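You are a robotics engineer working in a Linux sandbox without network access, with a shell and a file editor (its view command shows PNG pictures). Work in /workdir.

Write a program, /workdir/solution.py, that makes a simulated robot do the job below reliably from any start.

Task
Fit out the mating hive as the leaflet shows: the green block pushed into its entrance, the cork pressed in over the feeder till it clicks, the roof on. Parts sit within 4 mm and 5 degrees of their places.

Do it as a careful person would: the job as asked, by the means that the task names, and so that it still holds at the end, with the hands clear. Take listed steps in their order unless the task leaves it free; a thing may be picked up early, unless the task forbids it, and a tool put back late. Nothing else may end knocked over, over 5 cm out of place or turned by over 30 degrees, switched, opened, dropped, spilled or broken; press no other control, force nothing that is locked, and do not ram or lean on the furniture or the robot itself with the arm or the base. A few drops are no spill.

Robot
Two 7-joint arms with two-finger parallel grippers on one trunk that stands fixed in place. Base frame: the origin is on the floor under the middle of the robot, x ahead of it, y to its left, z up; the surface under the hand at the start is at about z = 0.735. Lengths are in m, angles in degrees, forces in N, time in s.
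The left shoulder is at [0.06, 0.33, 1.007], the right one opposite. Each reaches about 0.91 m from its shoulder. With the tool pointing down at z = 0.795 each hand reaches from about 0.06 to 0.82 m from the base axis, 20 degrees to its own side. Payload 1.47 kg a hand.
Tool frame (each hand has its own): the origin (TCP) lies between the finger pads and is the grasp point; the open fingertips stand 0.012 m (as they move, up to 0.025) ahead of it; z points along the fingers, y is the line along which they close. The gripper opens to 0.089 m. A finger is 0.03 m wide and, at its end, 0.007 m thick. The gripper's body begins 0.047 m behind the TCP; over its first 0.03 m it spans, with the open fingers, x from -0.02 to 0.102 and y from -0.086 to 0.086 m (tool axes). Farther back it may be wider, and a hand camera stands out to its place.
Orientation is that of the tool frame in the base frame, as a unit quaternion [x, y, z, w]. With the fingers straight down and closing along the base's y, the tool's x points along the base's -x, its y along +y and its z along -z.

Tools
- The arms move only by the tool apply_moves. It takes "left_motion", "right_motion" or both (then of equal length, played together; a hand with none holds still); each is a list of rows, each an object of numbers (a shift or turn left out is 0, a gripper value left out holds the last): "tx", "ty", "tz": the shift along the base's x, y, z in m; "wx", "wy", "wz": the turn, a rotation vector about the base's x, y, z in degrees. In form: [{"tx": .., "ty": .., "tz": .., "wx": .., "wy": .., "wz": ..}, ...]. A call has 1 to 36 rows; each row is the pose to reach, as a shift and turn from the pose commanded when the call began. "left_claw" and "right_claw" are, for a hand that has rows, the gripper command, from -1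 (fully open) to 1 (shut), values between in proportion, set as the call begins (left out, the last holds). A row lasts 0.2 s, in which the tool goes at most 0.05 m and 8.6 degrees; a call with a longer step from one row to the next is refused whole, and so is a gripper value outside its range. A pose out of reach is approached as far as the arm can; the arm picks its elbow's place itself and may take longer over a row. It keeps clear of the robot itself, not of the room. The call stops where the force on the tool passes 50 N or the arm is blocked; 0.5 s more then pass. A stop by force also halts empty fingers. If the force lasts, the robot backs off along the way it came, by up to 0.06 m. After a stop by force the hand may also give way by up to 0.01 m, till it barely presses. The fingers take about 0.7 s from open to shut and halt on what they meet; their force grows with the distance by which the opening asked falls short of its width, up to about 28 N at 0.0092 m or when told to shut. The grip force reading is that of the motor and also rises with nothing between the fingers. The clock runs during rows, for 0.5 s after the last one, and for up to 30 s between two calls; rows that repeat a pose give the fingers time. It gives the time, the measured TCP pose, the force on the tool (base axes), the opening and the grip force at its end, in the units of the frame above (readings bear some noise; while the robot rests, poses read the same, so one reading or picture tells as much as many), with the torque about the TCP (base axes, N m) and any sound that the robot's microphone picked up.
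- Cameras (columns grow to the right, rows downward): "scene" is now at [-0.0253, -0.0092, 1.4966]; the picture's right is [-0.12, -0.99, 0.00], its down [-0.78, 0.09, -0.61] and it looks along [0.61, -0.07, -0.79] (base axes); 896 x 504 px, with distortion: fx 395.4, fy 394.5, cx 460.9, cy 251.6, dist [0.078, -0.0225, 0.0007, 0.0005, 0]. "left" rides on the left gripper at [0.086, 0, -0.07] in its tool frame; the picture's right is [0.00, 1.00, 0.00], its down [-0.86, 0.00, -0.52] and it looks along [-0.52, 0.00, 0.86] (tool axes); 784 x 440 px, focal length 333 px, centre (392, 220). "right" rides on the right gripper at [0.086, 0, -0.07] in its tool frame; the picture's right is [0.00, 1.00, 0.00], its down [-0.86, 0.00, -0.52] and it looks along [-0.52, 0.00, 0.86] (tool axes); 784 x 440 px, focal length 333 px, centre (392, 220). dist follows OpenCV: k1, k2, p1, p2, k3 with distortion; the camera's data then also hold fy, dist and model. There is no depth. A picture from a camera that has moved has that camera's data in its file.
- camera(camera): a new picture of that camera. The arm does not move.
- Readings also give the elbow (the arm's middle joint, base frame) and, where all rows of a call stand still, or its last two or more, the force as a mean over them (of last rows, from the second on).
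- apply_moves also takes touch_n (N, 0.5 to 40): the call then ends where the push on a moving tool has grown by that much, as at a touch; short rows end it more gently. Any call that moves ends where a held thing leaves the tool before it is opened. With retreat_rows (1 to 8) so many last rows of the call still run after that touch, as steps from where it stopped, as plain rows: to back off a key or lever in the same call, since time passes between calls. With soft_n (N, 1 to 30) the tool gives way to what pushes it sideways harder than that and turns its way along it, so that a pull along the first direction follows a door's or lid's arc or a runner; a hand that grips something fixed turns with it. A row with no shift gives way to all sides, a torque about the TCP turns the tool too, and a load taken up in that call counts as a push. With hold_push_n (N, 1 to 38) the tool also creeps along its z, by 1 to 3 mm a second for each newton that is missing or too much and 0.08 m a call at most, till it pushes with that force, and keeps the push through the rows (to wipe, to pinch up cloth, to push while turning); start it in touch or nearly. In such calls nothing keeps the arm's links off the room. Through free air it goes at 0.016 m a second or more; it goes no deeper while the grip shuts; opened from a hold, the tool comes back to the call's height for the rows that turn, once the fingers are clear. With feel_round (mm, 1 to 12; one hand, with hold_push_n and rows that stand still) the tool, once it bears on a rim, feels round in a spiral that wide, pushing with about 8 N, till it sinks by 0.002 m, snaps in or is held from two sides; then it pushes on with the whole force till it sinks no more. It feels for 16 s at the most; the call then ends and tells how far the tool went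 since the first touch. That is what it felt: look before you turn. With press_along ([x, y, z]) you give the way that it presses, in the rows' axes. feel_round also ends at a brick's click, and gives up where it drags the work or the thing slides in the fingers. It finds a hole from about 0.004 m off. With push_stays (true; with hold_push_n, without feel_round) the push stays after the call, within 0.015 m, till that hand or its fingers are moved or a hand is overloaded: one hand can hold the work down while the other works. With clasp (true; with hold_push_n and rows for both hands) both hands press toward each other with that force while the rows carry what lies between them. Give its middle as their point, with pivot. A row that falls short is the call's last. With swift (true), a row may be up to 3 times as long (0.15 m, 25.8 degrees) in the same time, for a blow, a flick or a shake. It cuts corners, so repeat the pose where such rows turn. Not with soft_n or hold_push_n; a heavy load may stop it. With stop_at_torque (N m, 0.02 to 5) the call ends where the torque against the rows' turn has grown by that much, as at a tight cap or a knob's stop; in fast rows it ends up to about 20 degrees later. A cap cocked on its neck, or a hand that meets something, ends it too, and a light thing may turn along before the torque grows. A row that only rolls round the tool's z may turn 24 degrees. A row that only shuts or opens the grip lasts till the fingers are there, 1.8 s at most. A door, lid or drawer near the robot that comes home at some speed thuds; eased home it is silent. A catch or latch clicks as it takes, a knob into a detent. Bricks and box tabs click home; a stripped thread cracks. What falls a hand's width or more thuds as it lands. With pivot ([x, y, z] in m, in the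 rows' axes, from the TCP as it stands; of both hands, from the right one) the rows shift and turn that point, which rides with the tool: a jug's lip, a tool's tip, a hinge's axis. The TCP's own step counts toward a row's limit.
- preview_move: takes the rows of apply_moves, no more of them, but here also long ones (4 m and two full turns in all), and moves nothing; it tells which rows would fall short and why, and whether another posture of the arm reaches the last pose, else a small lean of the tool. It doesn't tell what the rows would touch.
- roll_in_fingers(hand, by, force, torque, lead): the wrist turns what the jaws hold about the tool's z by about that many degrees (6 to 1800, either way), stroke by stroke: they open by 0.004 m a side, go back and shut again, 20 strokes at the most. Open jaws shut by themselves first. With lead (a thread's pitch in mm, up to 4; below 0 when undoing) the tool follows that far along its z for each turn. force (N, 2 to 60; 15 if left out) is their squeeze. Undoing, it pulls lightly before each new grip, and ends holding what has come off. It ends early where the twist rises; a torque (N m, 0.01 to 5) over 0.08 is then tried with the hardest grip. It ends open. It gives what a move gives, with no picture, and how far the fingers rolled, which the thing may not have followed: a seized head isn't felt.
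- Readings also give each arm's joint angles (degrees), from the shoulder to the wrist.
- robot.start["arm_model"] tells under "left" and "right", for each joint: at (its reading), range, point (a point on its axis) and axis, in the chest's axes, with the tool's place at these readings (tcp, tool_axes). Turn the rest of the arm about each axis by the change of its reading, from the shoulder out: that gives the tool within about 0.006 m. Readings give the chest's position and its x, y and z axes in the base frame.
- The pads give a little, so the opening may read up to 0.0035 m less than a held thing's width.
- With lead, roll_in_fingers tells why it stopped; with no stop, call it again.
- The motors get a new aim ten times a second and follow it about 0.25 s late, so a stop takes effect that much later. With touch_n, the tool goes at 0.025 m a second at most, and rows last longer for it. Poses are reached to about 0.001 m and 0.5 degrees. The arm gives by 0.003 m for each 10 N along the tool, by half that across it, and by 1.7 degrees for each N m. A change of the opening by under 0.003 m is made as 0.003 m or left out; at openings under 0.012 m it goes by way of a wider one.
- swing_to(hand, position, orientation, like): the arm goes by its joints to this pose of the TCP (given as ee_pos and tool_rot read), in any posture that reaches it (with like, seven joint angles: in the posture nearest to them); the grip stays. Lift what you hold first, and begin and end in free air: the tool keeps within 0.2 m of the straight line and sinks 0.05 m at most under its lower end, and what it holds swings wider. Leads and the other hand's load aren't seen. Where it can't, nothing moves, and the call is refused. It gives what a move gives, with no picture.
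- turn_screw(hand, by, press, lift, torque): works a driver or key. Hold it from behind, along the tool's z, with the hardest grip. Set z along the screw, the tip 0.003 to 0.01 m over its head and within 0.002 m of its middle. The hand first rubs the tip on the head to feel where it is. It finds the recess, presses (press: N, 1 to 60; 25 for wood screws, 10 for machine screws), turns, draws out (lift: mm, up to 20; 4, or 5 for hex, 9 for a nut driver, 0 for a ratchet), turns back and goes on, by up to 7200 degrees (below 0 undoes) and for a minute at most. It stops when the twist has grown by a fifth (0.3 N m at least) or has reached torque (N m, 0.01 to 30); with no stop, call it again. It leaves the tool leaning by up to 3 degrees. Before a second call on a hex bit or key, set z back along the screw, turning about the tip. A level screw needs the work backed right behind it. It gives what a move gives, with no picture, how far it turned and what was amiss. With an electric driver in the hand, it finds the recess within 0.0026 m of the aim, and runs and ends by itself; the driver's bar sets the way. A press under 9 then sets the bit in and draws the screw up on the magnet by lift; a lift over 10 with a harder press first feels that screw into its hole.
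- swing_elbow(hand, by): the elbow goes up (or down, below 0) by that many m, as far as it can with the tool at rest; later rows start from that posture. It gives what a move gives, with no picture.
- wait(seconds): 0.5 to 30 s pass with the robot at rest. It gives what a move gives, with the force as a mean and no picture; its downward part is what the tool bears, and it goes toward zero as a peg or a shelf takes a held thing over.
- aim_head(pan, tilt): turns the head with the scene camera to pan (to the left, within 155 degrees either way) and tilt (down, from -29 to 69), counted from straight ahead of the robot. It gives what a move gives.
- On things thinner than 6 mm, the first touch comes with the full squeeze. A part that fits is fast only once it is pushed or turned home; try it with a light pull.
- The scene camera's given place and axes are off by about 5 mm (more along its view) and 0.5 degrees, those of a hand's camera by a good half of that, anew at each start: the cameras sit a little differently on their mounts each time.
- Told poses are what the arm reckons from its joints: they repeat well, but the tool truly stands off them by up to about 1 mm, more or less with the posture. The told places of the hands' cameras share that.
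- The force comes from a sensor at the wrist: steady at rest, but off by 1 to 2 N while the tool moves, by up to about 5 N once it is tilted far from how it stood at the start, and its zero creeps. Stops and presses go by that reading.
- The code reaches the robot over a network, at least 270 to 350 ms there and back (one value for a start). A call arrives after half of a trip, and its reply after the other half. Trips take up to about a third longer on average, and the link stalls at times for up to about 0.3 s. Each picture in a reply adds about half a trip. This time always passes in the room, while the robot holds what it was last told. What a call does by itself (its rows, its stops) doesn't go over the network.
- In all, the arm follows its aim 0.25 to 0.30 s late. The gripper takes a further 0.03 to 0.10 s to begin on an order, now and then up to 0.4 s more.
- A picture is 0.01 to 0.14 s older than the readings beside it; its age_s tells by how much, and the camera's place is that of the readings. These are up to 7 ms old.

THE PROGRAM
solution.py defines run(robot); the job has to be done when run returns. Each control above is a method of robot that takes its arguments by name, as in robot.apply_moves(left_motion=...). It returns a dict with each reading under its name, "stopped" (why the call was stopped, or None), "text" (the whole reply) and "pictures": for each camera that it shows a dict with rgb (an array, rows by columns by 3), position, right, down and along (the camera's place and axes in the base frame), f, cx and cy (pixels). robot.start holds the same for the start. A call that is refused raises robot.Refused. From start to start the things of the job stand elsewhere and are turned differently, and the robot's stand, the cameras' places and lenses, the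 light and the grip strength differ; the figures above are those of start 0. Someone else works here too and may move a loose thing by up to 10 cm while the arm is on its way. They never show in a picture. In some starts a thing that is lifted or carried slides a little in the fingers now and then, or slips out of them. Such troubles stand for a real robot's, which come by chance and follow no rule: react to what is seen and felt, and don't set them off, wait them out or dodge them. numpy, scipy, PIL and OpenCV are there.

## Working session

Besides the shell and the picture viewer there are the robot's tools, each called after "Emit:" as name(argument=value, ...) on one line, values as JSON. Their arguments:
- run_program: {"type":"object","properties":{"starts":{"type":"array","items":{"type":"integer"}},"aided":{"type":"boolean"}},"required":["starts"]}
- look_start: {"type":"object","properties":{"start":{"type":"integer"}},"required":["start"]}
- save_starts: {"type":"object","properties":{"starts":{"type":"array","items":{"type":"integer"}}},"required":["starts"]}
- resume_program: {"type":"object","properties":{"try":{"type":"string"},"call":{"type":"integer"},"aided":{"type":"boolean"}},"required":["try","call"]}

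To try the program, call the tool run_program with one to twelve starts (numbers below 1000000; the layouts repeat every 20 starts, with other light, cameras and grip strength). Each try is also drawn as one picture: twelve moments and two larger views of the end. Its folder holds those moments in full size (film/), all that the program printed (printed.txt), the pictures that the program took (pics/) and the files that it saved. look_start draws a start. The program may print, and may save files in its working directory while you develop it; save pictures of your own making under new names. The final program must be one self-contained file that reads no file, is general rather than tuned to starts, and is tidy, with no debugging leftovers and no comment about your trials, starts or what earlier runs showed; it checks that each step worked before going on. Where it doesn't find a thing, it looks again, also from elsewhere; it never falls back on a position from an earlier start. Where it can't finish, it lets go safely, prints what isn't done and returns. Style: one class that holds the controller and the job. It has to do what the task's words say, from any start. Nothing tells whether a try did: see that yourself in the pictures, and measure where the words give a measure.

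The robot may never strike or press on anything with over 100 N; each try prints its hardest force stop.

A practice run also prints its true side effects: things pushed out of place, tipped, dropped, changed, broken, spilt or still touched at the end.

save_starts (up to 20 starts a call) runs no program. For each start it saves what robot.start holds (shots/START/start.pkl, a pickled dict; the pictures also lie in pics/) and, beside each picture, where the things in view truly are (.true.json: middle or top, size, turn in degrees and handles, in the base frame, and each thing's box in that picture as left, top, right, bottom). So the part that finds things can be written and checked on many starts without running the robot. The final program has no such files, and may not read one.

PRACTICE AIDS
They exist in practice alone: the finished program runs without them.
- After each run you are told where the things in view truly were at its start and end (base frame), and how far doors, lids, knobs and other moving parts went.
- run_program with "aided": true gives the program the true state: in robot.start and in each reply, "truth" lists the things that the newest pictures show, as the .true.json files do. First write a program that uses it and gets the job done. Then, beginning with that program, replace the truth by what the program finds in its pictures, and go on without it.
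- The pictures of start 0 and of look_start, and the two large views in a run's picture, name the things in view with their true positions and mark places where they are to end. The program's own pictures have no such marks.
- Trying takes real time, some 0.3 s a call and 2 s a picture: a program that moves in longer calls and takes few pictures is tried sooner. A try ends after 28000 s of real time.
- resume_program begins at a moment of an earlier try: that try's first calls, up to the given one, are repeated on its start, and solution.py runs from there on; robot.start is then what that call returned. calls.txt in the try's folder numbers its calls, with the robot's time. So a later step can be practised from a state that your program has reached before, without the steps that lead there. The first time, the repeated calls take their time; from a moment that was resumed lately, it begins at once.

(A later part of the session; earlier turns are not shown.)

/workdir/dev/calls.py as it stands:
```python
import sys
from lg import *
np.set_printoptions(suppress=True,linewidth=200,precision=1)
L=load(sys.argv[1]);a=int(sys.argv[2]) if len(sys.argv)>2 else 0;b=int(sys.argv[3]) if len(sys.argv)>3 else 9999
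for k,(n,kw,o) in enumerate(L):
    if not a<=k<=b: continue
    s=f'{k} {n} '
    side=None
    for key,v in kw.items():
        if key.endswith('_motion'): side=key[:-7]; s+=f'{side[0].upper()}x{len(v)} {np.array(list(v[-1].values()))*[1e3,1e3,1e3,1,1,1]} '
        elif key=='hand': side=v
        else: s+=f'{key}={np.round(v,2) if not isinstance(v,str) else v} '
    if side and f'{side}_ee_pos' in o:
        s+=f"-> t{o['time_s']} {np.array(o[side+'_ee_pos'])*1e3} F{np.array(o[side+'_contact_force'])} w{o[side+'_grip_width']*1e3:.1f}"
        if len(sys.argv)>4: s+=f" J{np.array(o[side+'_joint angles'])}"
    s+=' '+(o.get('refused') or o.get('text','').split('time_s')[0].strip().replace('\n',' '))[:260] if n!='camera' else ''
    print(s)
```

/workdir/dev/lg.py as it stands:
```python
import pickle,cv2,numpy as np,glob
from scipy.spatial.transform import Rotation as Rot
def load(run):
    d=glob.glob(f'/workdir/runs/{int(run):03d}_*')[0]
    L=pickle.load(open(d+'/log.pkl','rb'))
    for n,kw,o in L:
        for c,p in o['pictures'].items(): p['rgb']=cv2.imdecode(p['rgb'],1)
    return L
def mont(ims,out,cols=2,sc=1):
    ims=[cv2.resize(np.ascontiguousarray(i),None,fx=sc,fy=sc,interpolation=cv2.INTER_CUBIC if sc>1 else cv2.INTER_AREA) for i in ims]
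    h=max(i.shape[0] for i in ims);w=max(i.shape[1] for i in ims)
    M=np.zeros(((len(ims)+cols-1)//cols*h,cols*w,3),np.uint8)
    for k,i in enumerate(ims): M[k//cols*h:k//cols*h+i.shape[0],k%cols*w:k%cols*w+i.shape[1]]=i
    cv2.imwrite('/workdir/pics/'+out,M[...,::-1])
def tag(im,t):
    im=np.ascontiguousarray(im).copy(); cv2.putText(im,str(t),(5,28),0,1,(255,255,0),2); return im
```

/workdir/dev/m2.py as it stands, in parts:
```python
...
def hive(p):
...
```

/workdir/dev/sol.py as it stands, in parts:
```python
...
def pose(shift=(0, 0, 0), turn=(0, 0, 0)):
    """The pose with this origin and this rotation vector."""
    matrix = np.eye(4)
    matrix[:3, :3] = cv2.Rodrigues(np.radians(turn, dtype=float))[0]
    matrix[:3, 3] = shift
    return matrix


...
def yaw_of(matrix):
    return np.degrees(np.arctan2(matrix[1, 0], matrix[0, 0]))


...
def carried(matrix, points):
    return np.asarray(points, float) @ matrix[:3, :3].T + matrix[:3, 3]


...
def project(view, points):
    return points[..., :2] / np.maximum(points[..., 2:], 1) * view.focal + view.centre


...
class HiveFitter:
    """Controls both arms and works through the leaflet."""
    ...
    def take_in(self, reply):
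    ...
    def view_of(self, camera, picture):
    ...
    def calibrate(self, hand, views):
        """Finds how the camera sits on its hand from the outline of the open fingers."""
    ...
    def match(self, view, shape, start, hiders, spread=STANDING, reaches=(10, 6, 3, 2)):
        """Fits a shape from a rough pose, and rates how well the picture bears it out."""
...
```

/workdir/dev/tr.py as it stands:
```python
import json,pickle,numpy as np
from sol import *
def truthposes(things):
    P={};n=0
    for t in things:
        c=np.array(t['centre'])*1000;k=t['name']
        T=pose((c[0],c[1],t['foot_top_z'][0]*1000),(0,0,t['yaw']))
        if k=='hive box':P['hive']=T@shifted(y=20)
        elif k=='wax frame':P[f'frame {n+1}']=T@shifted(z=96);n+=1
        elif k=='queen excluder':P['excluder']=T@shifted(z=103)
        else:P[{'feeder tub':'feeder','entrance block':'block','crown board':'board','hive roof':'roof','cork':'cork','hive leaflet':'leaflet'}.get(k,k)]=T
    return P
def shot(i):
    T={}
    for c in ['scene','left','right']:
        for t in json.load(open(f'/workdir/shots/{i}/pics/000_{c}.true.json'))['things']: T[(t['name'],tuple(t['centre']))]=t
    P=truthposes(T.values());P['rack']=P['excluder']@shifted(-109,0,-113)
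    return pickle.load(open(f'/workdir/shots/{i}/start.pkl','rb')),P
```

View /workdir/runs/005_start18/film.png

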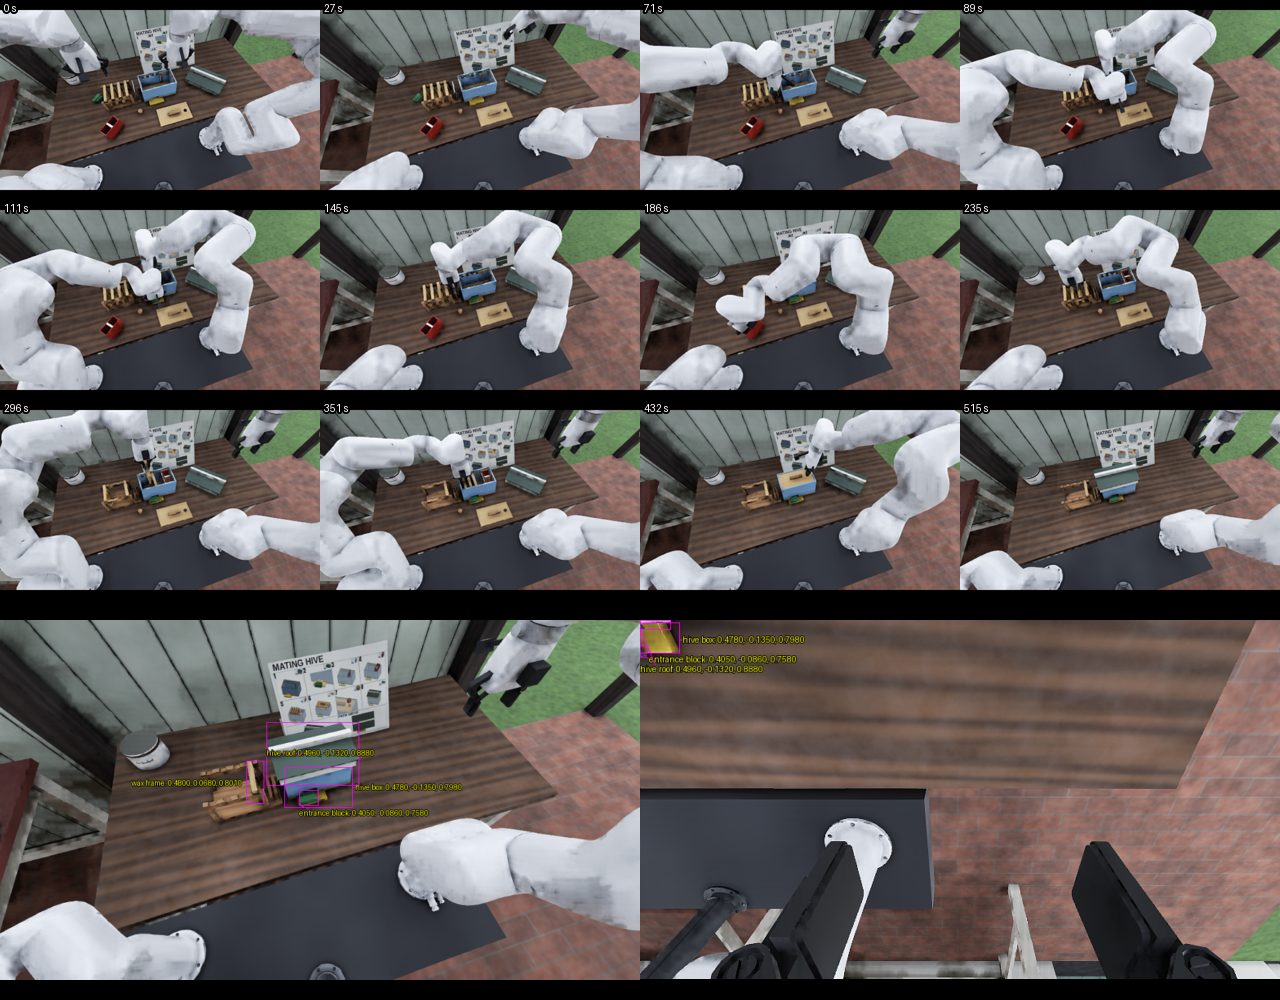

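```bash
cd /workdir/dev; python3 calls.py 5 10 75 | cut -c1-230; python3 - <<'E'
from lg import *
L=load(5)
print([(k,list(o['pictures'])) for k,(n,kw,o) in enumerate(L) if o['pictures']])
E
```

```text
10 camera camera=right 
11 apply_moves right_claw=-1.0 Rx5 [ 91.2 -12.5 -39.9   0.1  -0.1  20.1] -> t26.7 [ 525.5 -353.6 1096.3] F[-0.1  0.2  0.8] w88.7 
12 camera camera=right 
13 apply_moves Rx10 [-195.1 -174.9  -16.    -5.4   31.   -19.4] -> t30.3 [ 329.8 -527.7 1079.6] F[0.  0.  0.1] w88.7 
14 apply_moves left_claw=-1.0 Lx14 [ 213.4 -237.4 -249.8   -3.1    7.6   47.7] -> t50.4 [542.7 289.9 829.9] F[0.1 0.3 0.1] w88.7 
15 camera camera=left 
16 apply_moves left_claw=-0.8 Lx4 [ -0.4   0.3 -30.   -0.   -0.    0.1] -> t52.8 [542.5 290.3 800.5] F[-0.1 -0.1  0.1] w80.1 
17 apply_moves Lx2 [-0.2 -0.1 -0.6 -0.1 -0.1  0.2] -> t54.1 [542.1 290.6 799.6] F[-0.4  0.1  0.1] w80.1 
18 apply_moves Lx2 [ 0.2 -0.4  0.3 -0.  -0.1 -0.2] -> t55.4 [542.1 290.6 799.7] F[-0.4  0.   0. ] w80.1 
19 apply_moves touch_n=4 Lx8 [  0.2  -0.4 -39.8  -0.1  -0.1   0.2] -> t57.9 [542.  290.2 760. ] F[-0.2 -0.1 -0.2] w80.1 
20 apply_moves Lx2 [ 0.3  0.  -0.1  0.2  0.1  0.1] -> t59.1 [541.9 289.8 760.5] F[-0.2 -0.2 -0.3] w80.1 
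21 apply_moves Lx2 [ 0.4  0.4 -0.6  0.3  0.1  0.1] -> t60.4 [543.3 290.4 758.9] F[0.  0.1 0.3] w80.1 
22 apply_moves left_claw=1.0 Lx1 [ 0.  0.  0. -0.  0.  0.] -> t62.4 [543.  290.3 759.1] F[-0.3  0.   0. ] w58.0 
23 apply_moves Lx2 [ 0.  0. 12.  0. -0.  0.] -> t63.6 [543.2 290.2 771.2] F[ 0.  -0.2 -0.1] w58.0 
24 apply_moves Lx2 [ 0.  0. 28.  0. -0.  0.] -> t64.9 [542.6 290.2 799.2] F[-0.1  0.  -0.2] w58.0 
25 apply_moves Lx27 [-131.5 -284.1  109.7   -0.2    0.1 -165.3] -> t71.2 [411.4   6.3 908.4] F[ 0.3  0.2 -0.3] w58.0 
26 apply_moves Lx13 [ -49.3 -106.5 -122.3    0.1    0.   -62. ] -> t74.7 [ 362.5 -100.4  786.8] F[-0.3 -0.1  0.6] w58.0 
27 apply_moves right_claw=-1.0 Rx16 [ 209.5  430.3 -156.2   -0.1   -0.1   91.2] -> t78.7 [539.4 -97.2 923.3] F[0.1 0.1 0.1] w88.7 
28 camera camera=right 
29 apply_moves right_claw=0.1 Rx4 [  0.2   1.4 -29.7   0.1  -0.1  -0.3] -> t81.5 [540.2 -96.1 894.1] F[-0.2  0.3  0.3] w40.5 
30 apply_moves Rx2 [-0.6  0.3 -0.5  0.1 -0.1  0.3] -> t82.8 [538.8 -96.2 893.2] F[0.  0.1 0.4] w40.5 
31 apply_moves Rx2 [ 0.8  0.4  0.4  0.1 -0.1 -0.2] -> t84.0 [540.4 -95.2 893.4] F[0.2 0.4 0.4] w40.5 
32 apply_moves touch_n=4 Rx8 [ -0.8  -0.6 -39.8   0.1  -0.1  -0.2] -> t86.5 [539.2 -96.6 853.8] F[0.2 0.5 0.5] w40.5 
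33 apply_moves Rx2 [ 0.4  0.8 -0.2 -0.3 -0.   0.2] -> t87.9 [539.6 -95.4 854.2] F[0.2 0.4 0.3] w40.5 
34 apply_moves Rx2 [ 0.  -0.4 -0.6  0.2  0.4  0.2] -> t89.2 [539.8 -95.5 852.9] F[0.1 0.1 0.4] w40.5 
35 apply_moves right_claw=1.0 Rx1 [ 0.  0.  0.  0. -0. -0.] -> t90.7 [539.7 -95.5 853.1] F[-0.2  0.2  0.3] w16.0 
36 camera camera=left 
37 apply_moves Lx4 [ -2.4   2.  -14.7  -0.    0.1   0.1] -> t93.2 [359.6 -98.7 771.9] F[0.1 0.2 0.1] w58.0 
38 apply_moves Lx2 [ 0.1  0.4  0.1 -0.   0.1  0.1] -> t94.5 [359.7 -98.6 771.9] F[0.2 0.2 0.1] w58.0 
39 camera camera=left 
40 apply_moves Lx2 [-0.7 -0.4 -0.  -0.1  0.   0. ] -> t96.5 [359.7 -98.6 771.9] F[0.2 0.1 0.1] w58.0 
41 apply_moves Lx2 [-0.7 -0.4 -0.  -0.1  0.1  0.1] -> t97.8 [358.1 -98.6 771.9] F[0.2 0.3 0. ] w58.0 
42 apply_moves Lx5 [12.9 -0.1 -0.1  0.  -0.3  0. ] -> t99.7 [370.1 -99.  772.4] F[-3.   0.3 -0.1] w58.0 
43 apply_moves Lx3 [ 6.9  0.4 -0.6  0.   0.2  0. ] -> t101.2 [ 372.9 -100.2  772.9] F[-9.1  2.3  6.5] w58.0 
44 apply_moves Lx3 [ 7.1  1.7 -1.1  0.  -0.1  0. ] -> t102.8 [ 376.4 -100.5  773.2] F[-15.1   2.1   9. ] w58.0 
45 apply_moves Lx3 [ 6.6  2.  -1.4  0.   0.3  0.1] -> t104.3 [ 379.5 -100.3  773. ] F[-20.2   0.6  10.9] w58.0 
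46 apply_moves Lx2 [ 5.5  1.9 -1.2 -0.   0.8  0.5] -> t105.6 [ 382.3 -100.6  772.7] F[-24.8   0.   12.2] w58.0 
47 apply_moves Lx2 [ 4.7  2.2 -0.9 -0.   0.9  0.5] -> t106.8 [ 384.  -100.7  773.8] F[-28.3  -2.5  15.7] w58.0 
48 apply_moves Lx2 [ 5.   2.4 -2.   0.   0.3  0.5] -> t108.0 [ 386.5 -100.7  773.8] F[-32.7  -4.4  19.7] w58.0 
49 camera camera=left 
50 apply_moves Lx2 [-3.6  2.5 -2.2  0.1  0.2 -0.1] -> t109.9 [ 386.9 -100.1  774.1] F[-25.7  -7.   17.2] w58.0 
51 apply_moves left_claw=-0.42 Lx1 [ 0.  0.  0.  0.  0. -0.] -> t111.4 [399.6 -93.2 775.3] F[-12.8   0.1  19.8] w62.7 
52 apply_moves Lx2 [ 0.  0. 30. -0.  0.  0.] -> t112.7 [398.1 -85.8 789. ] F[-7.7  0.2 -3.1] w62.7 
53 camera camera=left 
54 apply_moves right_claw=0.53 Rx1 [ 0.  0.  0. -0.  0.  0.] -> t115.0 [541.7 -95.9 853.8] F[ 5.8  1.  -0.6] w21.6 
55 apply_moves Rx4 [ 0.  0. 70. -0.  0. -0.] -> t116.7 [539.3 -95.4 923.4] F[0.  0.2 0.2] w20.7 
56 apply_moves Rx17 [-208.3 -433.6  156.9   -0.1    0.   -91.3] -> t121.0 [ 330.9 -530.  1080.1] F[-0.1  0.2  0.3] w20.7 
57 apply_moves Lx27 [-67.9 567.  274.6  -7.1   0.7 163.5] -> t127.3 [ 336.   481.6 1067.6] F[-0.1 -0.1  0. ] w62.7 
58 apply_moves Lx3 [-5.7 47.3 13.2 -0.1 -0.4 13.6] -> t128.7 [ 329.6  529.4 1080.2] F[0. 0. 0.] w62.7 
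59 apply_moves right_claw=-1.0 Rx19 [ 150.5  550.  -159.5   -0.    -0.    -0.3] -> t134.1 [481.7  21.3 920.8] F[ 0.1 -0.1  0.4] w88.4 
60 camera camera=right 
61 apply_moves right_claw=0.5 Rx4 [ -0.4   1.4 -29.7   0.    0.    0.3] -> t137.0 [481.2  22.4 890.5] F[-0.4  0.4  0.6] w22.4 
62 apply_moves Rx2 [ 0.1  0.3  0.6 -0.  -0.   0.4] -> t138.2 [481.5  21.9 892. ] F[0.  0.2 0.5] w22.4 
63 apply_moves Rx2 [-0.2  0.8 -0.9 -0.  -0.  -0.1] -> t139.6 [481.8  23.1 890.8] F[-0.1  0.1  0.6] w22.4 
64 apply_moves touch_n=4 Rx8 [ -0.5  -0.4 -39.7  -0.   -0.   -0.1] -> t142.0 [480.7  22.8 850.9] F[-0.3  0.1  0.5] w22.4 
65 apply_moves Rx2 [ 0.6 -0.1  0.2 -0.  -0.  -0.1] -> t143.3 [481.8  22.6 851.3] F[0.  0.1 0.6] w22.4 
66 apply_moves Rx2 [-0.5  0.1 -0.2 -0.  -0.  -0.1] -> t144.5 [480.7  23.2 851. ] F[-0.2 -0.2  0.5] w22.4 
67 apply_moves right_claw=1.0 Rx1 [0. 0. 0. 0. 0. 0.] -> t146.2 [480.8  23.1 851. ] F[0.  0.  0.5] w4.1 
68 apply_moves Rx2 [ 0.  0. 12.  0.  0.  0.] -> t147.4 [480.9  22.7 863.8] F[-0.1  0.2 -0.3] w4.1 
69 apply_moves Rx4 [  0.   0. 100.   0.   0.   0.] -> t149.1 [480.8  23.1 962.5] F[-0.1 -0.1 -0.8] w4.1 
70 apply_moves Rx8 [  -0.7 -196.8   15.9    0.1   -0.1    0.7] -> t151.5 [ 480.7 -174.3  979. ] F[-0.1  0.1  0.1] w4.1 
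71 camera camera=right 
72 apply_moves Rx4 [12.9 -1.6 -0.7  0.   0.1 -0.3] -> t155.8 [ 493.6 -175.5  978.4] F[-0.1  0.   0.1] w4.1 
73 apply_moves Rx2 [ 0.  -0.4 -0.1  0.1 -0.1  0.3] -> t157.1 [ 493.  -176.5  978.3] F[-0.1  0.1 -0.1] w4.1 
74 apply_moves Rx2 [ 0.6  0.6 -0.  -0.  -0.1 -0.2] -> t158.4 [ 493.6 -175.2  978.1] F[0.1 0.2 0. ] w4.1 
75 camera camera=right 
[(0, ['scene', 'right', 'left']), (5, ['left']), (7, ['left']), (10, ['right']), (12, ['right']), (15, ['left']), (28, ['right']), (36, ['left']), (39, ['left']), (49, ['left']), (53, ['left']), (60, ['right']), (71, ['right']), (75, ['right']), (82, ['right']), (84, ['right']), (95, ['right']), (103, ['right']), (105, ['right']), (116, ['right']), (120, ['right']), (127, ['right']), (130, ['left']), (141, ['left']), (144, ['left']), (148, ['left']), (155, ['left']), (157, ['left']), (168, ['left']), (172, ['left']), (179, ['left']), (181, ['left']), (192, ['left']), (195, ['left']), (198, ['left']), (205, ['left']), (208, ['right']), (219, ['right']), (233, ['right']), (235, ['right']), (246, ['right']), (253, ['right'])]
```

```bash
cd /workdir/dev; python3 - <<'E'
from lg import *
L=load(5)
mont([tag(list(L[k][2]['pictures'].values())[0]['rgb'],k) for k in (15,28,36,39,49,53)],'a.png')
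for k in (15,28,36,39,49,53):
    for t in L[k][2]['truth']['things'] if isinstance(L[k][2]['truth'],dict) else L[k][2]['truth']:
        if t['name'] in('hive box','entrance block'): print(k,t['name'],t['centre'],t['yaw'],t['tilt'],t['foot_top_z'])
E
```

```text
15 hive box [0.46, -0.132, 0.798] -89.0 0 [0.735, 0.861]
15 entrance block [0.528, 0.275, 0.746] 138.0 0 [0.735, 0.757]
28 hive box [0.46, -0.132, 0.798] -89.0 0 [0.735, 0.861]
28 entrance block [0.384, -0.1, 0.773] -89.0 0 [0.762, 0.785]
36 hive box [0.46, -0.133, 0.798] -89.0 0 [0.735, 0.861]
36 entrance block [0.384, -0.1, 0.773] -89.0 0 [0.762, 0.785]
39 hive box [0.46, -0.133, 0.798] -89.0 0 [0.735, 0.861]
39 entrance block [0.381, -0.098, 0.759] -89.0 0 [0.748, 0.77]
49 hive box [0.474, -0.134, 0.8] -89.0 2 [0.735, 0.866]
49 entrance block [0.408, -0.1, 0.761] -89.0 2 [0.75, 0.773]
53 hive box [0.464, -0.133, 0.799] -89.0 0 [0.735, 0.862]
53 entrance block [0.393, -0.088, 0.758] -88.0 0 [0.747, 0.77]
```

View /workdir/pics/a.png

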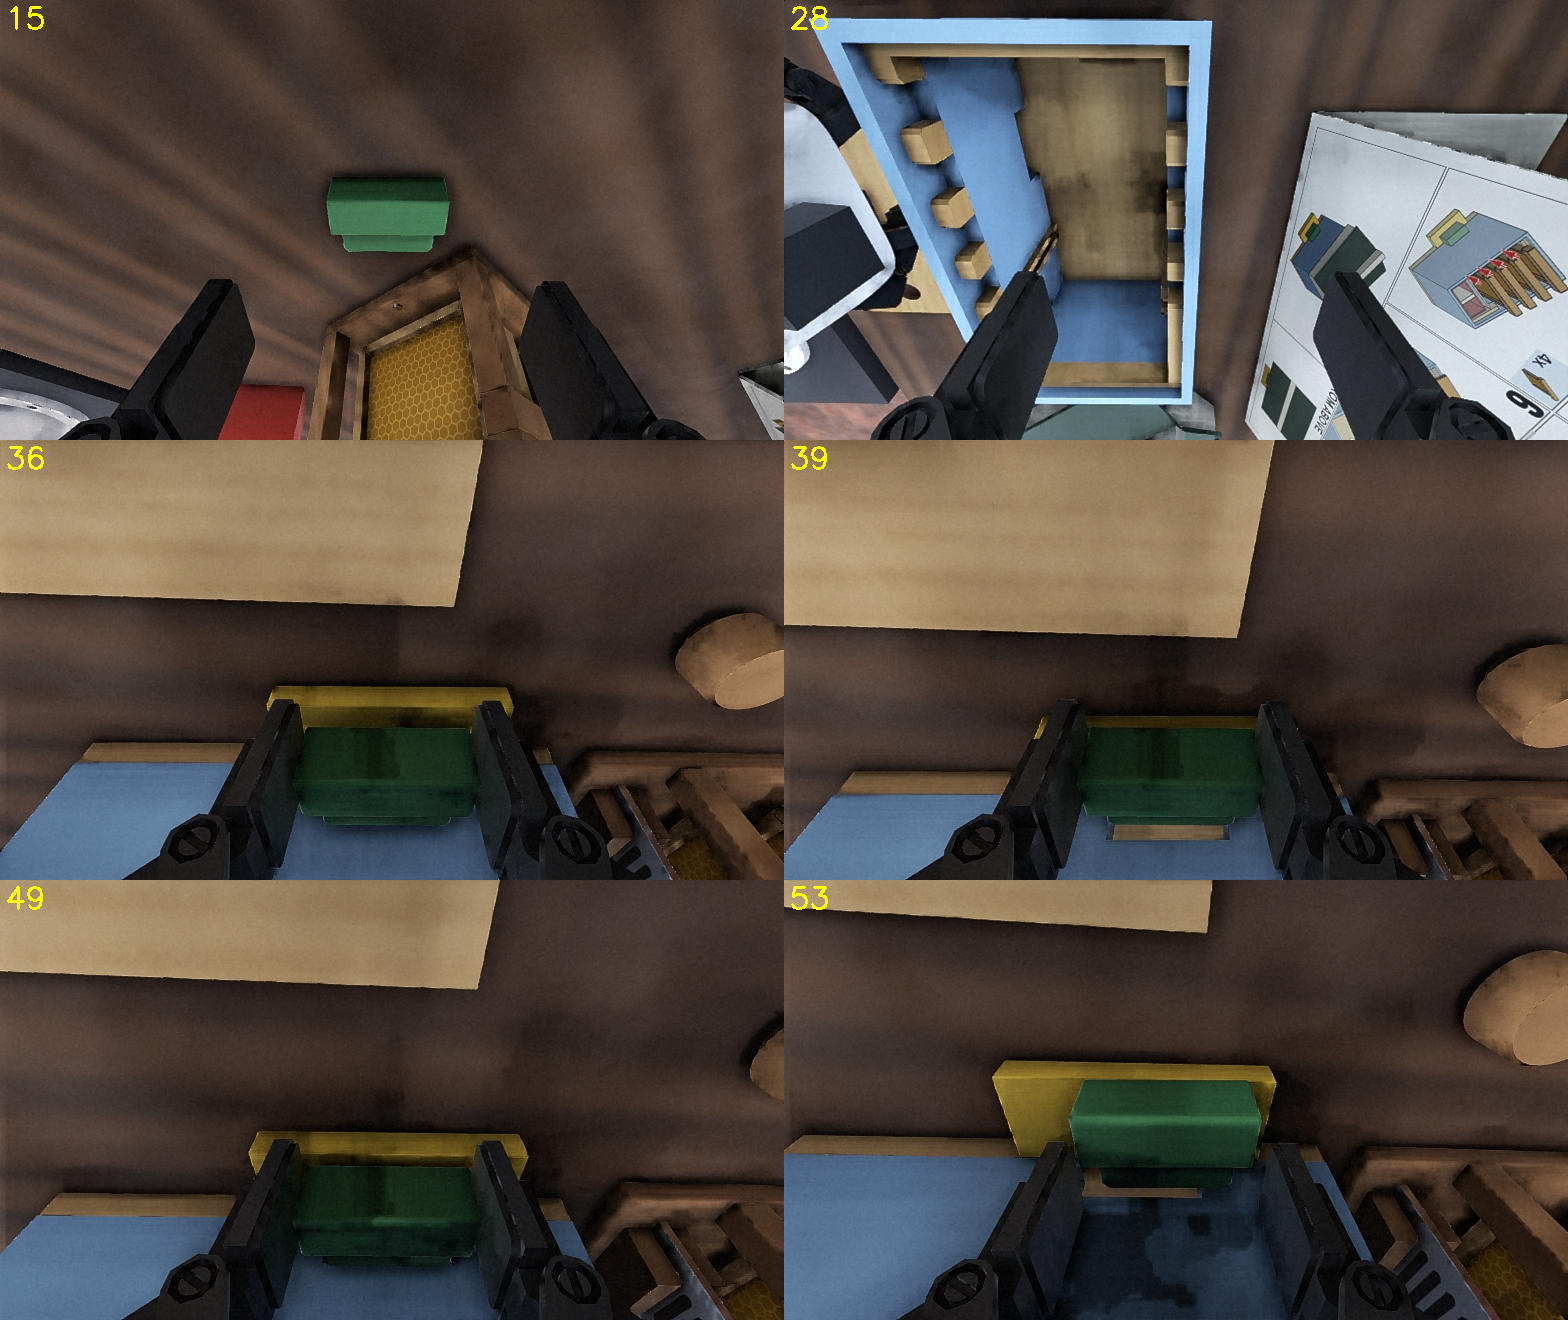

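```bash
cd /workdir/dev; python3 calls.py 5 76 86 | cut -c1-250;python3 calls.py 5 218 256 | cut -c1-330; python3 - <<'E'
from lg import *
L=load(5)
keys=set()
for k,(n,kw,o) in enumerate(L):
    for key in o:
        if key not in keys: keys.add(key); print(k,key) if k else None
print(L[224][2]['text'])
print([ (k,l) for k,(n,kw,o) in enumerate(L) for l in o.get('text','').split('\n') if 'sound' in l or 'click' in l or 'hear' in l])
mont([tag(list(L[k][2]['pictures'].values())[0]['rgb'],k) for k in (75,82,84,219,233,246)],'a.png')
for k in (71,75,82,84,95,105,116,205,219,233,235,246,253):
    for t in L[k][2]['truth']['things'] if isinstance(L[k][2]['truth'],dict) else L[k][2]['truth']:
        if t['name'] in('hive box','queen excluder','cork','hive roof'): print(k,t['name'],t['centre'],t['yaw'],t['tilt'],t['foot_top_z'])
E
```

```text
76 apply_moves Rx2 [ 0.1 -0.   0.1  0.   0.1 -0.4] -> t160.4 [ 493.6 -175.4  977.9] F[-0.1 -0.1 -0.1] w4.1 
77 apply_moves Rx2 [ 0.1  0.2  0.3 -0.1  0.   0.3] -> t161.7 [ 493.6 -175.3  978. ] F[-0.2 -0.1  0. ] w4.1 
78 apply_moves touch_n=3.5 Rx36 [   0.1    0.  -107.    -0.1    0.     0.2] -> t165.5 [ 494.  -176.   941.2] F[ 0.  -0.2 -0.1] w4.1 
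79 apply_moves right_claw=0.8 Rx1 [ 0.  0.  0. -0. -0. -0.] -> t167.2 [ 494.3 -174.9  941.3] F[0.1 0.  0.2] w8.0 
80 apply_moves Rx4 [ 0.  0. 70. -0. -0. -0.] -> t168.8 [ 493.9 -175.  1011.4] F[0.1 0.  0.6] w8.0 
81 apply_moves right_claw=-1.0 Rx1 [ 0.  0.  0.  0. -0. -0.] -> t170.5 [ 493.9 -175.  1011.2] F[0.1 0.2 0.4] w88.7 
82 camera camera=right 
83 apply_moves right_claw=-1.0 Rx15 [-226.4  360.3 -103.7    3.    -7.5   41.7] -> t175.9 [268.6 184.8 907.1] F[-0.2  0.   0.4] w88.7 
84 camera camera=right 
85 apply_moves right_claw=0.23 Rx5 [ -1.7   1.1 -29.9  -0.   -0.1  -0.1] -> t179.6 [266.  186.7 878.4] F[0.2 0.3 0.4] w34.0 
86 apply_moves Rx2 [ 0.9 -0.8 -1.2 -0.1 -0.2 -0.1] -> t180.8 [266.5 185.4 876.8] F[0.2 0.1 0.5] w34.0 
218 apply_moves Rx16 [ 153.2 -233.    99.    -0.1   -0.3   36.3] -> t429.8 [ 494.3 -213.4  909.7] F[-0.3 -0.1  0.5] w29.6 
219 camera camera=right 
220 apply_moves Rx2 [ 0.3 -0.7 -0.5 -0.1  0.1  0. ] -> t432.0 [ 495.2 -213.8  909.7] F[-0.4 -0.1  0.7] w29.6 
221 apply_moves Rx2 [-0.6 -0.3 -0.5 -0.2  0.   0.1] -> t433.5 [ 494.4 -214.4  909.6] F[ 0.1 -0.4  0.4] w29.6 
222 apply_moves touch_n=3.5 Rx8 [  0.3   0.2 -22.4  -0.    0.2  -0.4] -> t435.9 [ 494.6 -213.8  894.3] F[-0.2 -0.2  0.1] w29.6 
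223 apply_moves hold_push_n=20 feel_round=4 Rx11 [0. 0. 0. 0. 0. 0.] -> t453.5 [ 495.4 -217.6  890.2] F[5.1 1.7 9.5] w29.6 
224 apply_moves right_claw=0.21 Rx1 [ 0.  0.  0. -0.  0.  0.] -> t455.2 [ 495.4 -217.4  890.3] F[-0.1 -0.1  0.6] w35.2 
225 apply_moves Rx4 [ 0.  0. 70. -0. -0.  0.] -> t457.7 [ 490.5 -218.8  952.3] F[-0.2 -0.2  0.5] w35.2 
226 apply_moves right_claw=1.0 Rx4 [  4.9   8.8 -35.6  -0.    0.    0. ] -> t459.8 [ 494.9 -209.3  916.6] F[-0.1  0.   0.4] w0.0 
227 apply_moves touch_n=3.5 Rx9 [  0.5  -0.7 -17.9   0.1  -0.2  -0.1] -> t462.2 [ 495.7 -209.8  905.5] F[-0.2 -0.2  1.3] w0.0 
228 apply_moves hold_push_n=15 Rx11 [ 0.  0.  0. -0.  0.  0.] -> t465.3 [ 497.6 -208.8  905.2] F[-3.4 -2.3 14.3] w0.0 
229 apply_moves hold_push_n=25 Rx11 [ 0.  0.  0. -0. -0.  0.] -> t468.4 [ 498.  -208.5  905.1] F[-6.8 -5.  23.6] w0.0 
230 apply_moves hold_push_n=38 Rx11 [ 0.  0.  0. -0. -0.  0.] -> t471.5 [ 500.3 -206.9  904.1] F[-10.6  -7.9  35.9] w0.0 
231 apply_moves Rx2 [ 0.  0. 70. -0.  0.  0.] -> t472.8 [ 495.4 -204.4  953.2] F[-0.1 -0.4  0.3] w0.0 
232 apply_moves right_claw=-1.0 Rx1 [ 0.  0.  0.  0. -0. -0.] -> t474.4 [ 496.6 -204.8  953.5] F[-0.1 -0.5  0.4] w88.7 
233 camera camera=right 
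234 apply_moves right_claw=-1.0 Rx13 [ -42.7 -287.7  -58.6  -13.4    7.5  -39.1] -> t479.1 [ 453.4 -492.7  895.5] F[-0.3 -0.3  0.4] w88.7 
235 camera camera=right 
236 apply_moves right_claw=0.01 Rx5 [ -1.    1.1 -30.4   0.3   0.1  -0.1] -> t482.0 [ 453.  -491.   865.1] F[ 0.  -0.4  0.6] w44.0 
237 apply_moves Rx2 [-0.6 -0.6  0.  -0.2  0.2  0. ] -> t483.3 [ 451.4 -491.2  865. ] F[ 0.  -0.1  0.6] w44.0 
238 apply_moves Rx2 [ 1.  -0.4  0.1  0.2 -0.5 -0.1] -> t484.5 [ 452.7 -492.   865.1] F[-0.1 -0.2  0.5] w44.0 
239 apply_moves touch_n=4 Rx8 [ -0.3   0.4 -40.   -0.2   0.2   0. ] -> t487.1 [ 453.3 -491.9  824.6] F[ 0.1 -0.1  0.5] w44.0 
240 apply_moves Rx2 [-0.9  0.3  0.5 -0.2  0.2  0. ] -> t488.4 [ 452.  -490.9  825.7] F[-0.2 -0.3  0.2] w44.0 
241 apply_moves Rx2 [ 0.4 -0.7 -0.6  0.2 -0.   0. ] -> t489.6 [ 452.  -491.   824.5] F[-0.1 -0.5  0.6] w44.0 
242 apply_moves right_claw=1.0 Rx1 [ 0.  0.  0.  0. -0. -0.] -> t491.1 [ 451.8 -491.2  824.5] F[-1.  -0.9  1.5] w18.0 
243 apply_moves Rx2 [ 0.  0. 12. -0. -0.  0.] -> t492.3 [ 452.1 -492.1  836.7] F[-0.1 -0.3 -1.8] w18.0 
244 apply_moves Rx2 [ 0.  0. 28.  0. -0. -0.] -> t493.6 [ 452.3 -491.6  864.9] F[-0.3 -0.3 -2.2] w18.0 
245 apply_moves Rx19 [ 41.3 358.5  98.3   0.    0.1  49.4] -> t498.3 [ 494.  -132.7  963.5] F[ 0.  -0.5 -2. ] w18.0 
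246 camera camera=right 
247 apply_moves Rx2 [ 0.4 -0.1  0.4 -0.  -0.3 -0. ] -> t500.4 [ 493.7 -132.9  963.2] F[-0.1 -0.4 -2. ] w18.0 
248 apply_moves Rx2 [ 0.7  0.1  0.7 -0.  -0.3  0.1] -> t501.7 [ 494.8 -133.3  964.3] F[-0.3 -0.2 -2. ] w18.0 
249 apply_moves touch_n=3.5 Rx15 [ -0.3   0.5 -44.4   0.1   0.2   0.1] -> t504.7 [ 495.1 -133.4  938. ] F[ 2.4 -1.  -1.5] w18.0 
250 apply_moves right_claw=0.48 Rx1 [ 0.  0.  0.  0. -0. -0.] -> t506.0 [ 494.6 -132.8  937.6] F[ 0.  -0.7  0.6] w22.4 
251 apply_moves Rx4 [ 0.  0. 70. -0. -0.  0.] -> t507.7 [ 494.7 -132.9 1008.3] F[-0.2  0.1  0.3] w22.4 
252 apply_moves right_claw=-1.0 Rx1 [ 0.  0.  0. -0. -0.  0.] -> t509.4 [ 494.7 -132.8 1008.3] F[-0.2 -0.2  0.4] w88.7 
253 camera camera=right 
254 apply_moves Rx15 [-163.8 -396.    72.5    0.4    0.2  -90.8] -> t514.4 [ 330.4 -528.9 1081.4] F[-0.2 -0.4  0.8] w88.7 
1 right joints allow a turn about the tool's z of
3 left joints allow a turn about the tool's z of
5 taken
22 left_mean force
22 right_mean force
78 stopped in row 15 (right hand)
99 stopped in row 7 (right hand)
123 stopped in row 11 (right hand)
151 stopped in row 11 (left hand)
201 stopped in row 5 (left hand)
223 the right tool went since the first touch
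227 stopped in row 8 (right hand)
230 heard
time_s: 455.2
left_ee_pos: [0.3295, 0.5278, 1.08]
left_tool_rot: [1.0, -0.001, -0.001, 0.0]
left_contact_force: [-0.2, 0.3, -0.1]
left_mean force: [-0.24, 0.33, -0.1]
left_wrist_torque: [-0.05, -0.03, 0.01]
left_grip_width: 0.0887
left_finger_force: 0.1
left_joint angles: [-128.9, 62.0, 132.8, 120.3, -42.5, 106.5, 9.8]
left_elbow: [-0.062, 0.543, 1.176]
right_ee_pos: [0.4954, -0.2174, 0.8903]
right_tool_rot: [0.755, 0.641, 0.107, -0.082]
right_contact_force: [-0.1, -0.1, 0.6]
right_mean force: [0.05, -0.14, 0.73]
right_wrist_torque: [-0.03, -0.01, 0.03]
right_grip_width: 0.0352
right_finger_force: 0.0
right_joint angles: [34.7, -1.4, -25.4, 134.0, 20.4, 43.3, -85.9]
right_elbow: [0.106, -0.3259, 1.301]
right joints allow a turn about the tool's z of: [260.0, -90.0]
chest position: [-0.0001, -0.0001, 1.0069]
chest axes: [[1.0, 0.0, 0.0], [0.0, 1.0, 0.0], [0.0, 0.0, 1.0]]
head pan, tilt: [-17.1, 59.2]
[(230, 'heard: snap')]
71 hive box [0.472, -0.133, 0.798] -89.0 0 [0.735, 0.861]
71 queen excluder [0.48, -0.174, 0.924] -89.0 0 [0.873, 0.976]
71 hive roof [0.453, -0.491, 0.776] 41.0 0 [0.735, 0.817]
71 cork [0.344, 0.022, 0.747] 95.0 0 [0.735, 0.759]
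75 hive box [0.472, -0.133, 0.798] -89.0 0 [0.735, 0.861]
75 queen excluder [0.493, -0.175, 0.924] -89.0 0 [0.872, 0.975]
75 hive roof [0.453, -0.491, 0.776] 41.0 0 [0.735, 0.817]
75 cork [0.344, 0.022, 0.747] 95.0 0 [0.735, 0.759]
82 hive box [0.472, -0.133, 0.798] -89.0 0 [0.735, 0.861]
82 queen excluder [0.493, -0.178, 0.798] -89.0 0 [0.747, 0.85]
82 hive roof [0.453, -0.491, 0.776] 41.0 0 [0.735, 0.817]
82 cork [0.344, 0.022, 0.747] 95.0 0 [0.735, 0.759]
84 hive box [0.472, -0.133, 0.798] -89.0 0 [0.735, 0.861]
84 queen excluder [0.493, -0.178, 0.798] -89.0 0 [0.747, 0.85]
84 hive roof [0.453, -0.491, 0.776] 41.0 0 [0.735, 0.817]
84 cork [0.344, 0.022, 0.747] 95.0 0 [0.735, 0.759]
95 hive box [0.472, -0.133, 0.798] -89.0 0 [0.735, 0.861]
95 queen excluder [0.493, -0.178, 0.798] -89.0 0 [0.747, 0.85]
95 hive roof [0.453, -0.491, 0.776] 41.0 0 [0.735, 0.817]
95 cork [0.344, 0.022, 0.747] 95.0 0 [0.735, 0.759]
105 hive box [0.472, -0.133, 0.798] -89.0 0 [0.735, 0.861]
105 queen excluder [0.493, -0.178, 0.798] -89.0 0 [0.747, 0.85]
105 hive roof [0.453, -0.491, 0.776] 41.0 0 [0.735, 0.817]
105 cork [0.344, 0.022, 0.747] 95.0 0 [0.735, 0.759]
116 hive box [0.472, -0.133, 0.798] -89.0 0 [0.735, 0.861]
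116 queen excluder [0.493, -0.178, 0.798] -89.0 0 [0.747, 0.85]
116 hive roof [0.453, -0.491, 0.776] 41.0 0 [0.735, 0.817]
116 cork [0.344, 0.022, 0.747] 95.0 0 [0.735, 0.759]
205 hive box [0.472, -0.132, 0.798] -89.0 0 [0.735, 0.861]
205 queen excluder [0.493, -0.177, 0.798] -89.0 0 [0.747, 0.85]
205 hive roof [0.453, -0.491, 0.776] 41.0 0 [0.735, 0.817]
205 cork [0.344, 0.022, 0.747] 95.0 0 [0.735, 0.759]
219 hive box [0.472, -0.132, 0.798] -89.0 0 [0.735, 0.861]
219 queen excluder [0.493, -0.177, 0.798] -89.0 0 [0.747, 0.85]
219 hive roof [0.453, -0.491, 0.776] 41.0 0 [0.735, 0.817]
219 cork [0.495, -0.21, 0.886] 131.0 0 [0.874, 0.898]
233 hive box [0.479, -0.135, 0.798] -90.0 0 [0.735, 0.861]
233 queen excluder [0.498, -0.181, 0.798] -90.0 0 [0.747, 0.85]
233 hive roof [0.453, -0.491, 0.776] 41.0 0 [0.735, 0.817]
233 cork [0.498, -0.211, 0.865] 131.0 0 [0.854, 0.877]
235 hive box [0.479, -0.135, 0.798] -90.0 0 [0.735, 0.861]
235 queen excluder [0.498, -0.181, 0.798] -90.0 0 [0.747, 0.85]
235 hive roof [0.453, -0.491, 0.776] 41.0 0 [0.735, 0.817]
235 cork [0.498, -0.211, 0.865] 131.0 0 [0.854, 0.877]
246 hive box [0.479, -0.135, 0.798] -90.0 0 [0.735, 0.861]
246 queen excluder [0.498, -0.181, 0.798] -90.0 0 [0.747, 0.85]
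246 hive roof [0.494, -0.132, 0.914] 91.0 0 [0.873, 0.956]
246 cork [0.498, -0.211, 0.865] 131.0 0 [0.854, 0.877]
253 hive box [0.478, -0.135, 0.798] -89.0 0 [0.735, 0.861]
253 queen excluder [0.498, -0.18, 0.798] -89.0 0 [0.747, 0.85]
253 hive roof [0.496, -0.132, 0.888] 91.0 0 [0.847, 0.929]
253 cork [0.498, -0.211, 0.865] 131.0 0 [0.854, 0.877]
```

View /workdir/pics/a.png

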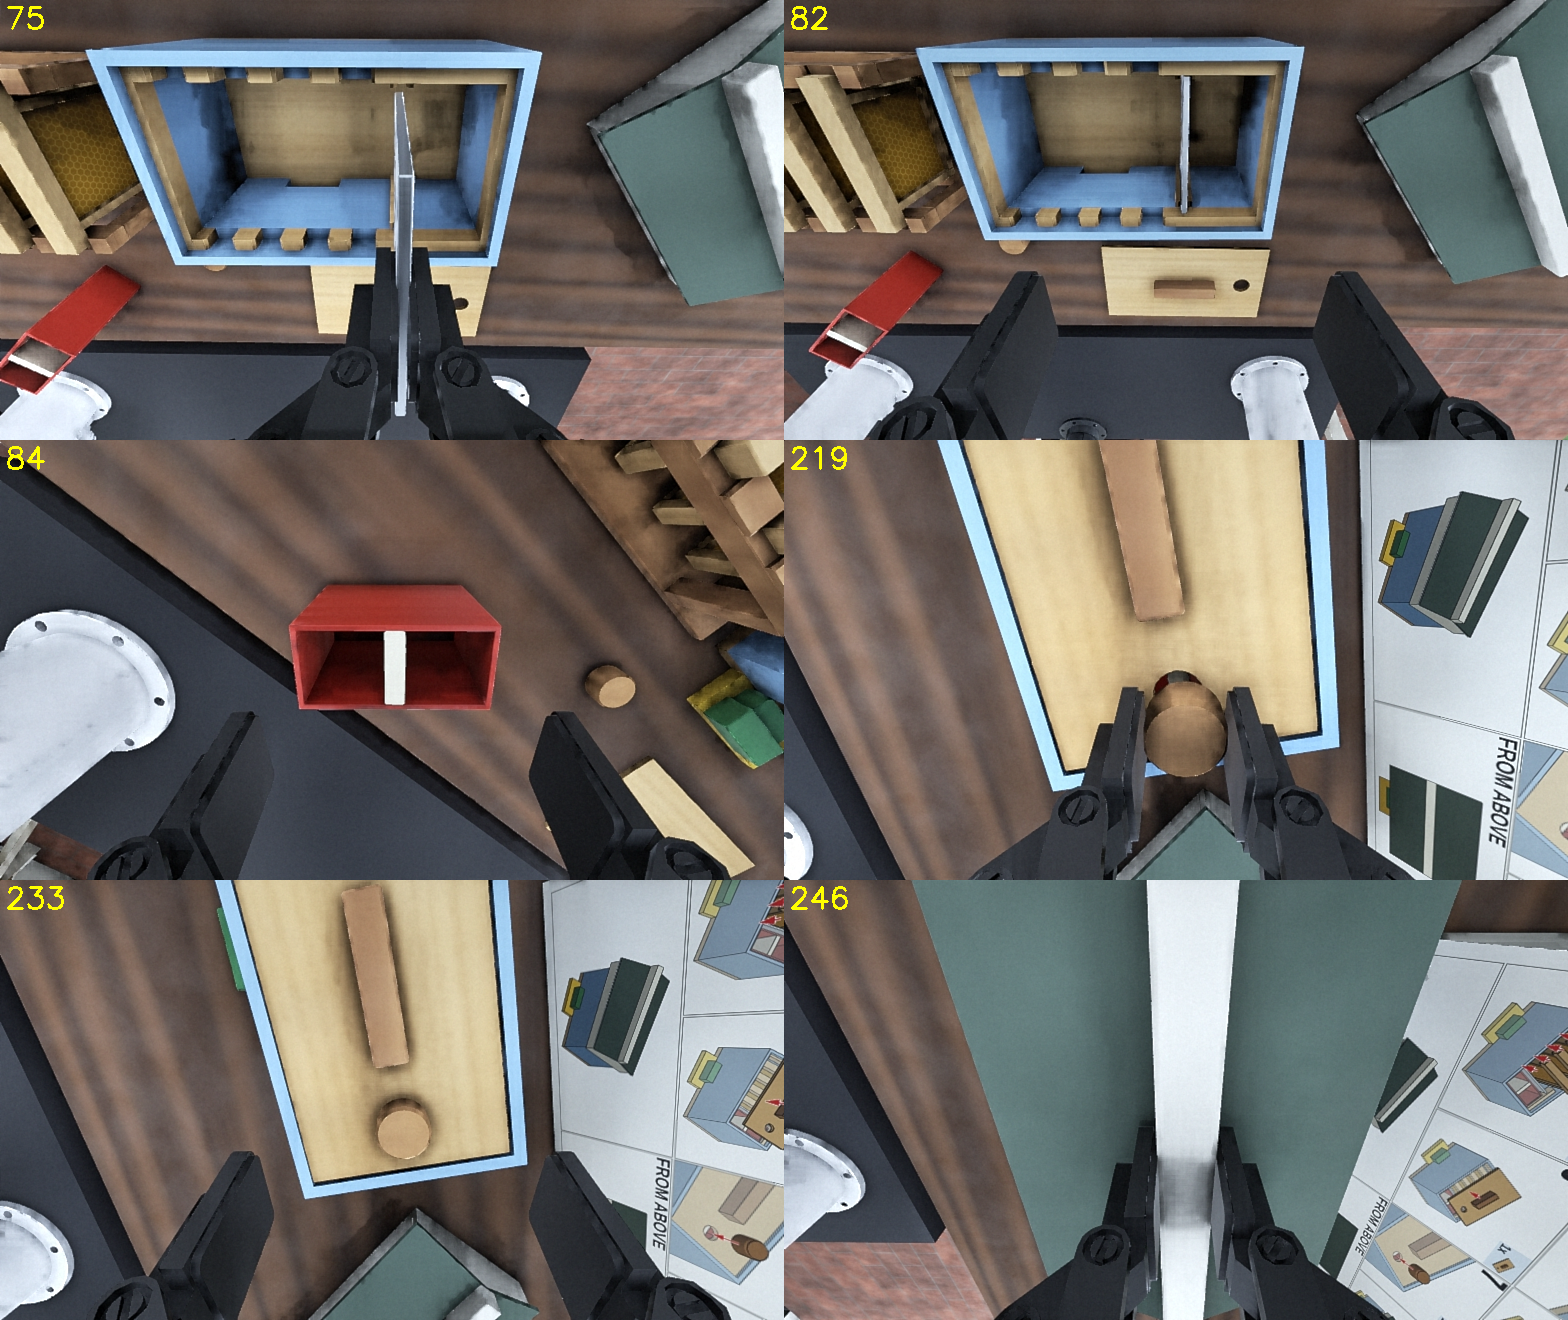

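```bash
cd /workdir/dev; cat > rp.py <<'E'
# replay helpers: rebuild calibrated views from a log
from lg import *
from tr import *
np.set_printoptions(suppress=True,linewidth=200,precision=2)
class Fake:
    def __init__(s,d): s.start=d
def views(run):
    L=load(run);J=HiveFitter(Fake(L[0][2]));V={};own={'left':[],'right':[]}
    for k,(n,kw,o) in enumerate(L):
        if 'left_ee_pos' in o: J.take_in(o)
        for c,p in o['pictures'].items():
            v=J.view_of(c,p);v.cam=c;v.k=k;v.raw=p['rgb'];v.truth=o.get('truth')
            if c!='scene':
                h=J.hands[c=='right'];v.tool=h.pose.copy();v.opening=h.opening;v.toldtcp=h.told.copy()
                if h.opening>88 and len(own[c])<3: own[c].append(v)
            V[k if k else c]=v
    for h in J.hands:
        J.calibrate(h,own[h.side])
        for v in V.values():
            if v.cam==h.side: v.pose=v.told@h.mount
    return L,J,V
def tp(v): return truthposes(v.truth['things'] if isinstance(v.truth,dict) else v.truth)
def zoom(v,pts,c,half,sc,out=None):
    """crop round world point c, draw world points"""
    u=project(v,carried(inv(v.pose),c));M=np.array([[sc,0,-(u[0]-half)*sc],[0,sc,-(u[1]-half)*sc]])
    im=cv2.warpAffine(v.raw,M,(2*half*sc,2*half*sc),flags=cv2.INTER_CUBIC)
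    im=np.clip(255*(im/255.)**0.7,0,255).astype(np.uint8)
    if len(pts):
        for p in project(v,carried(inv(v.pose),pts)):
            q=M@np.r_[p,1];cv2.circle(im,(int(q[0]),int(q[1])),1,(255,0,0),-1)
    return tag(im,v.k)
E
cat > t5.py <<'E'
from rp import *
L,J,V=views(5);ims=[]
for k in (28,71,82,105):
    v=V[k];H=J.match(v,J.hive.shape,tp(v)['hive'],v.hiders).pose;print(k,H[:3,3],yaw_of(H),tp(v)['hive'][:3,3])
    for s in (-1,1):
        pts=np.array([(x,s*y,102) for x in (36,40.2,45.8,50) for y in (47,52)]+[(x,s*52,118) for x in (28,30,40,50,60)],float)
        ims.append(zoom(v,carried(H,pts),carried(H,(43,s*50,102)),25,8))
mont(ims,'a.png',4)
E
python3 t5.py
```

```text
28 [ 479.31 -131.11  734.85] -88.80977626401177 [ 480.   -131.65  735.  ]
71 [ 491.55 -132.25  734.58] -89.01242235837596 [ 492.   -132.65  735.  ]
82 [ 492.01 -132.8   734.83] -89.00969489061933 [ 492.   -132.65  735.  ]
105 [ 492.81 -132.18  734.85] -88.94790214329733 [ 492.   -132.65  735.  ]
```

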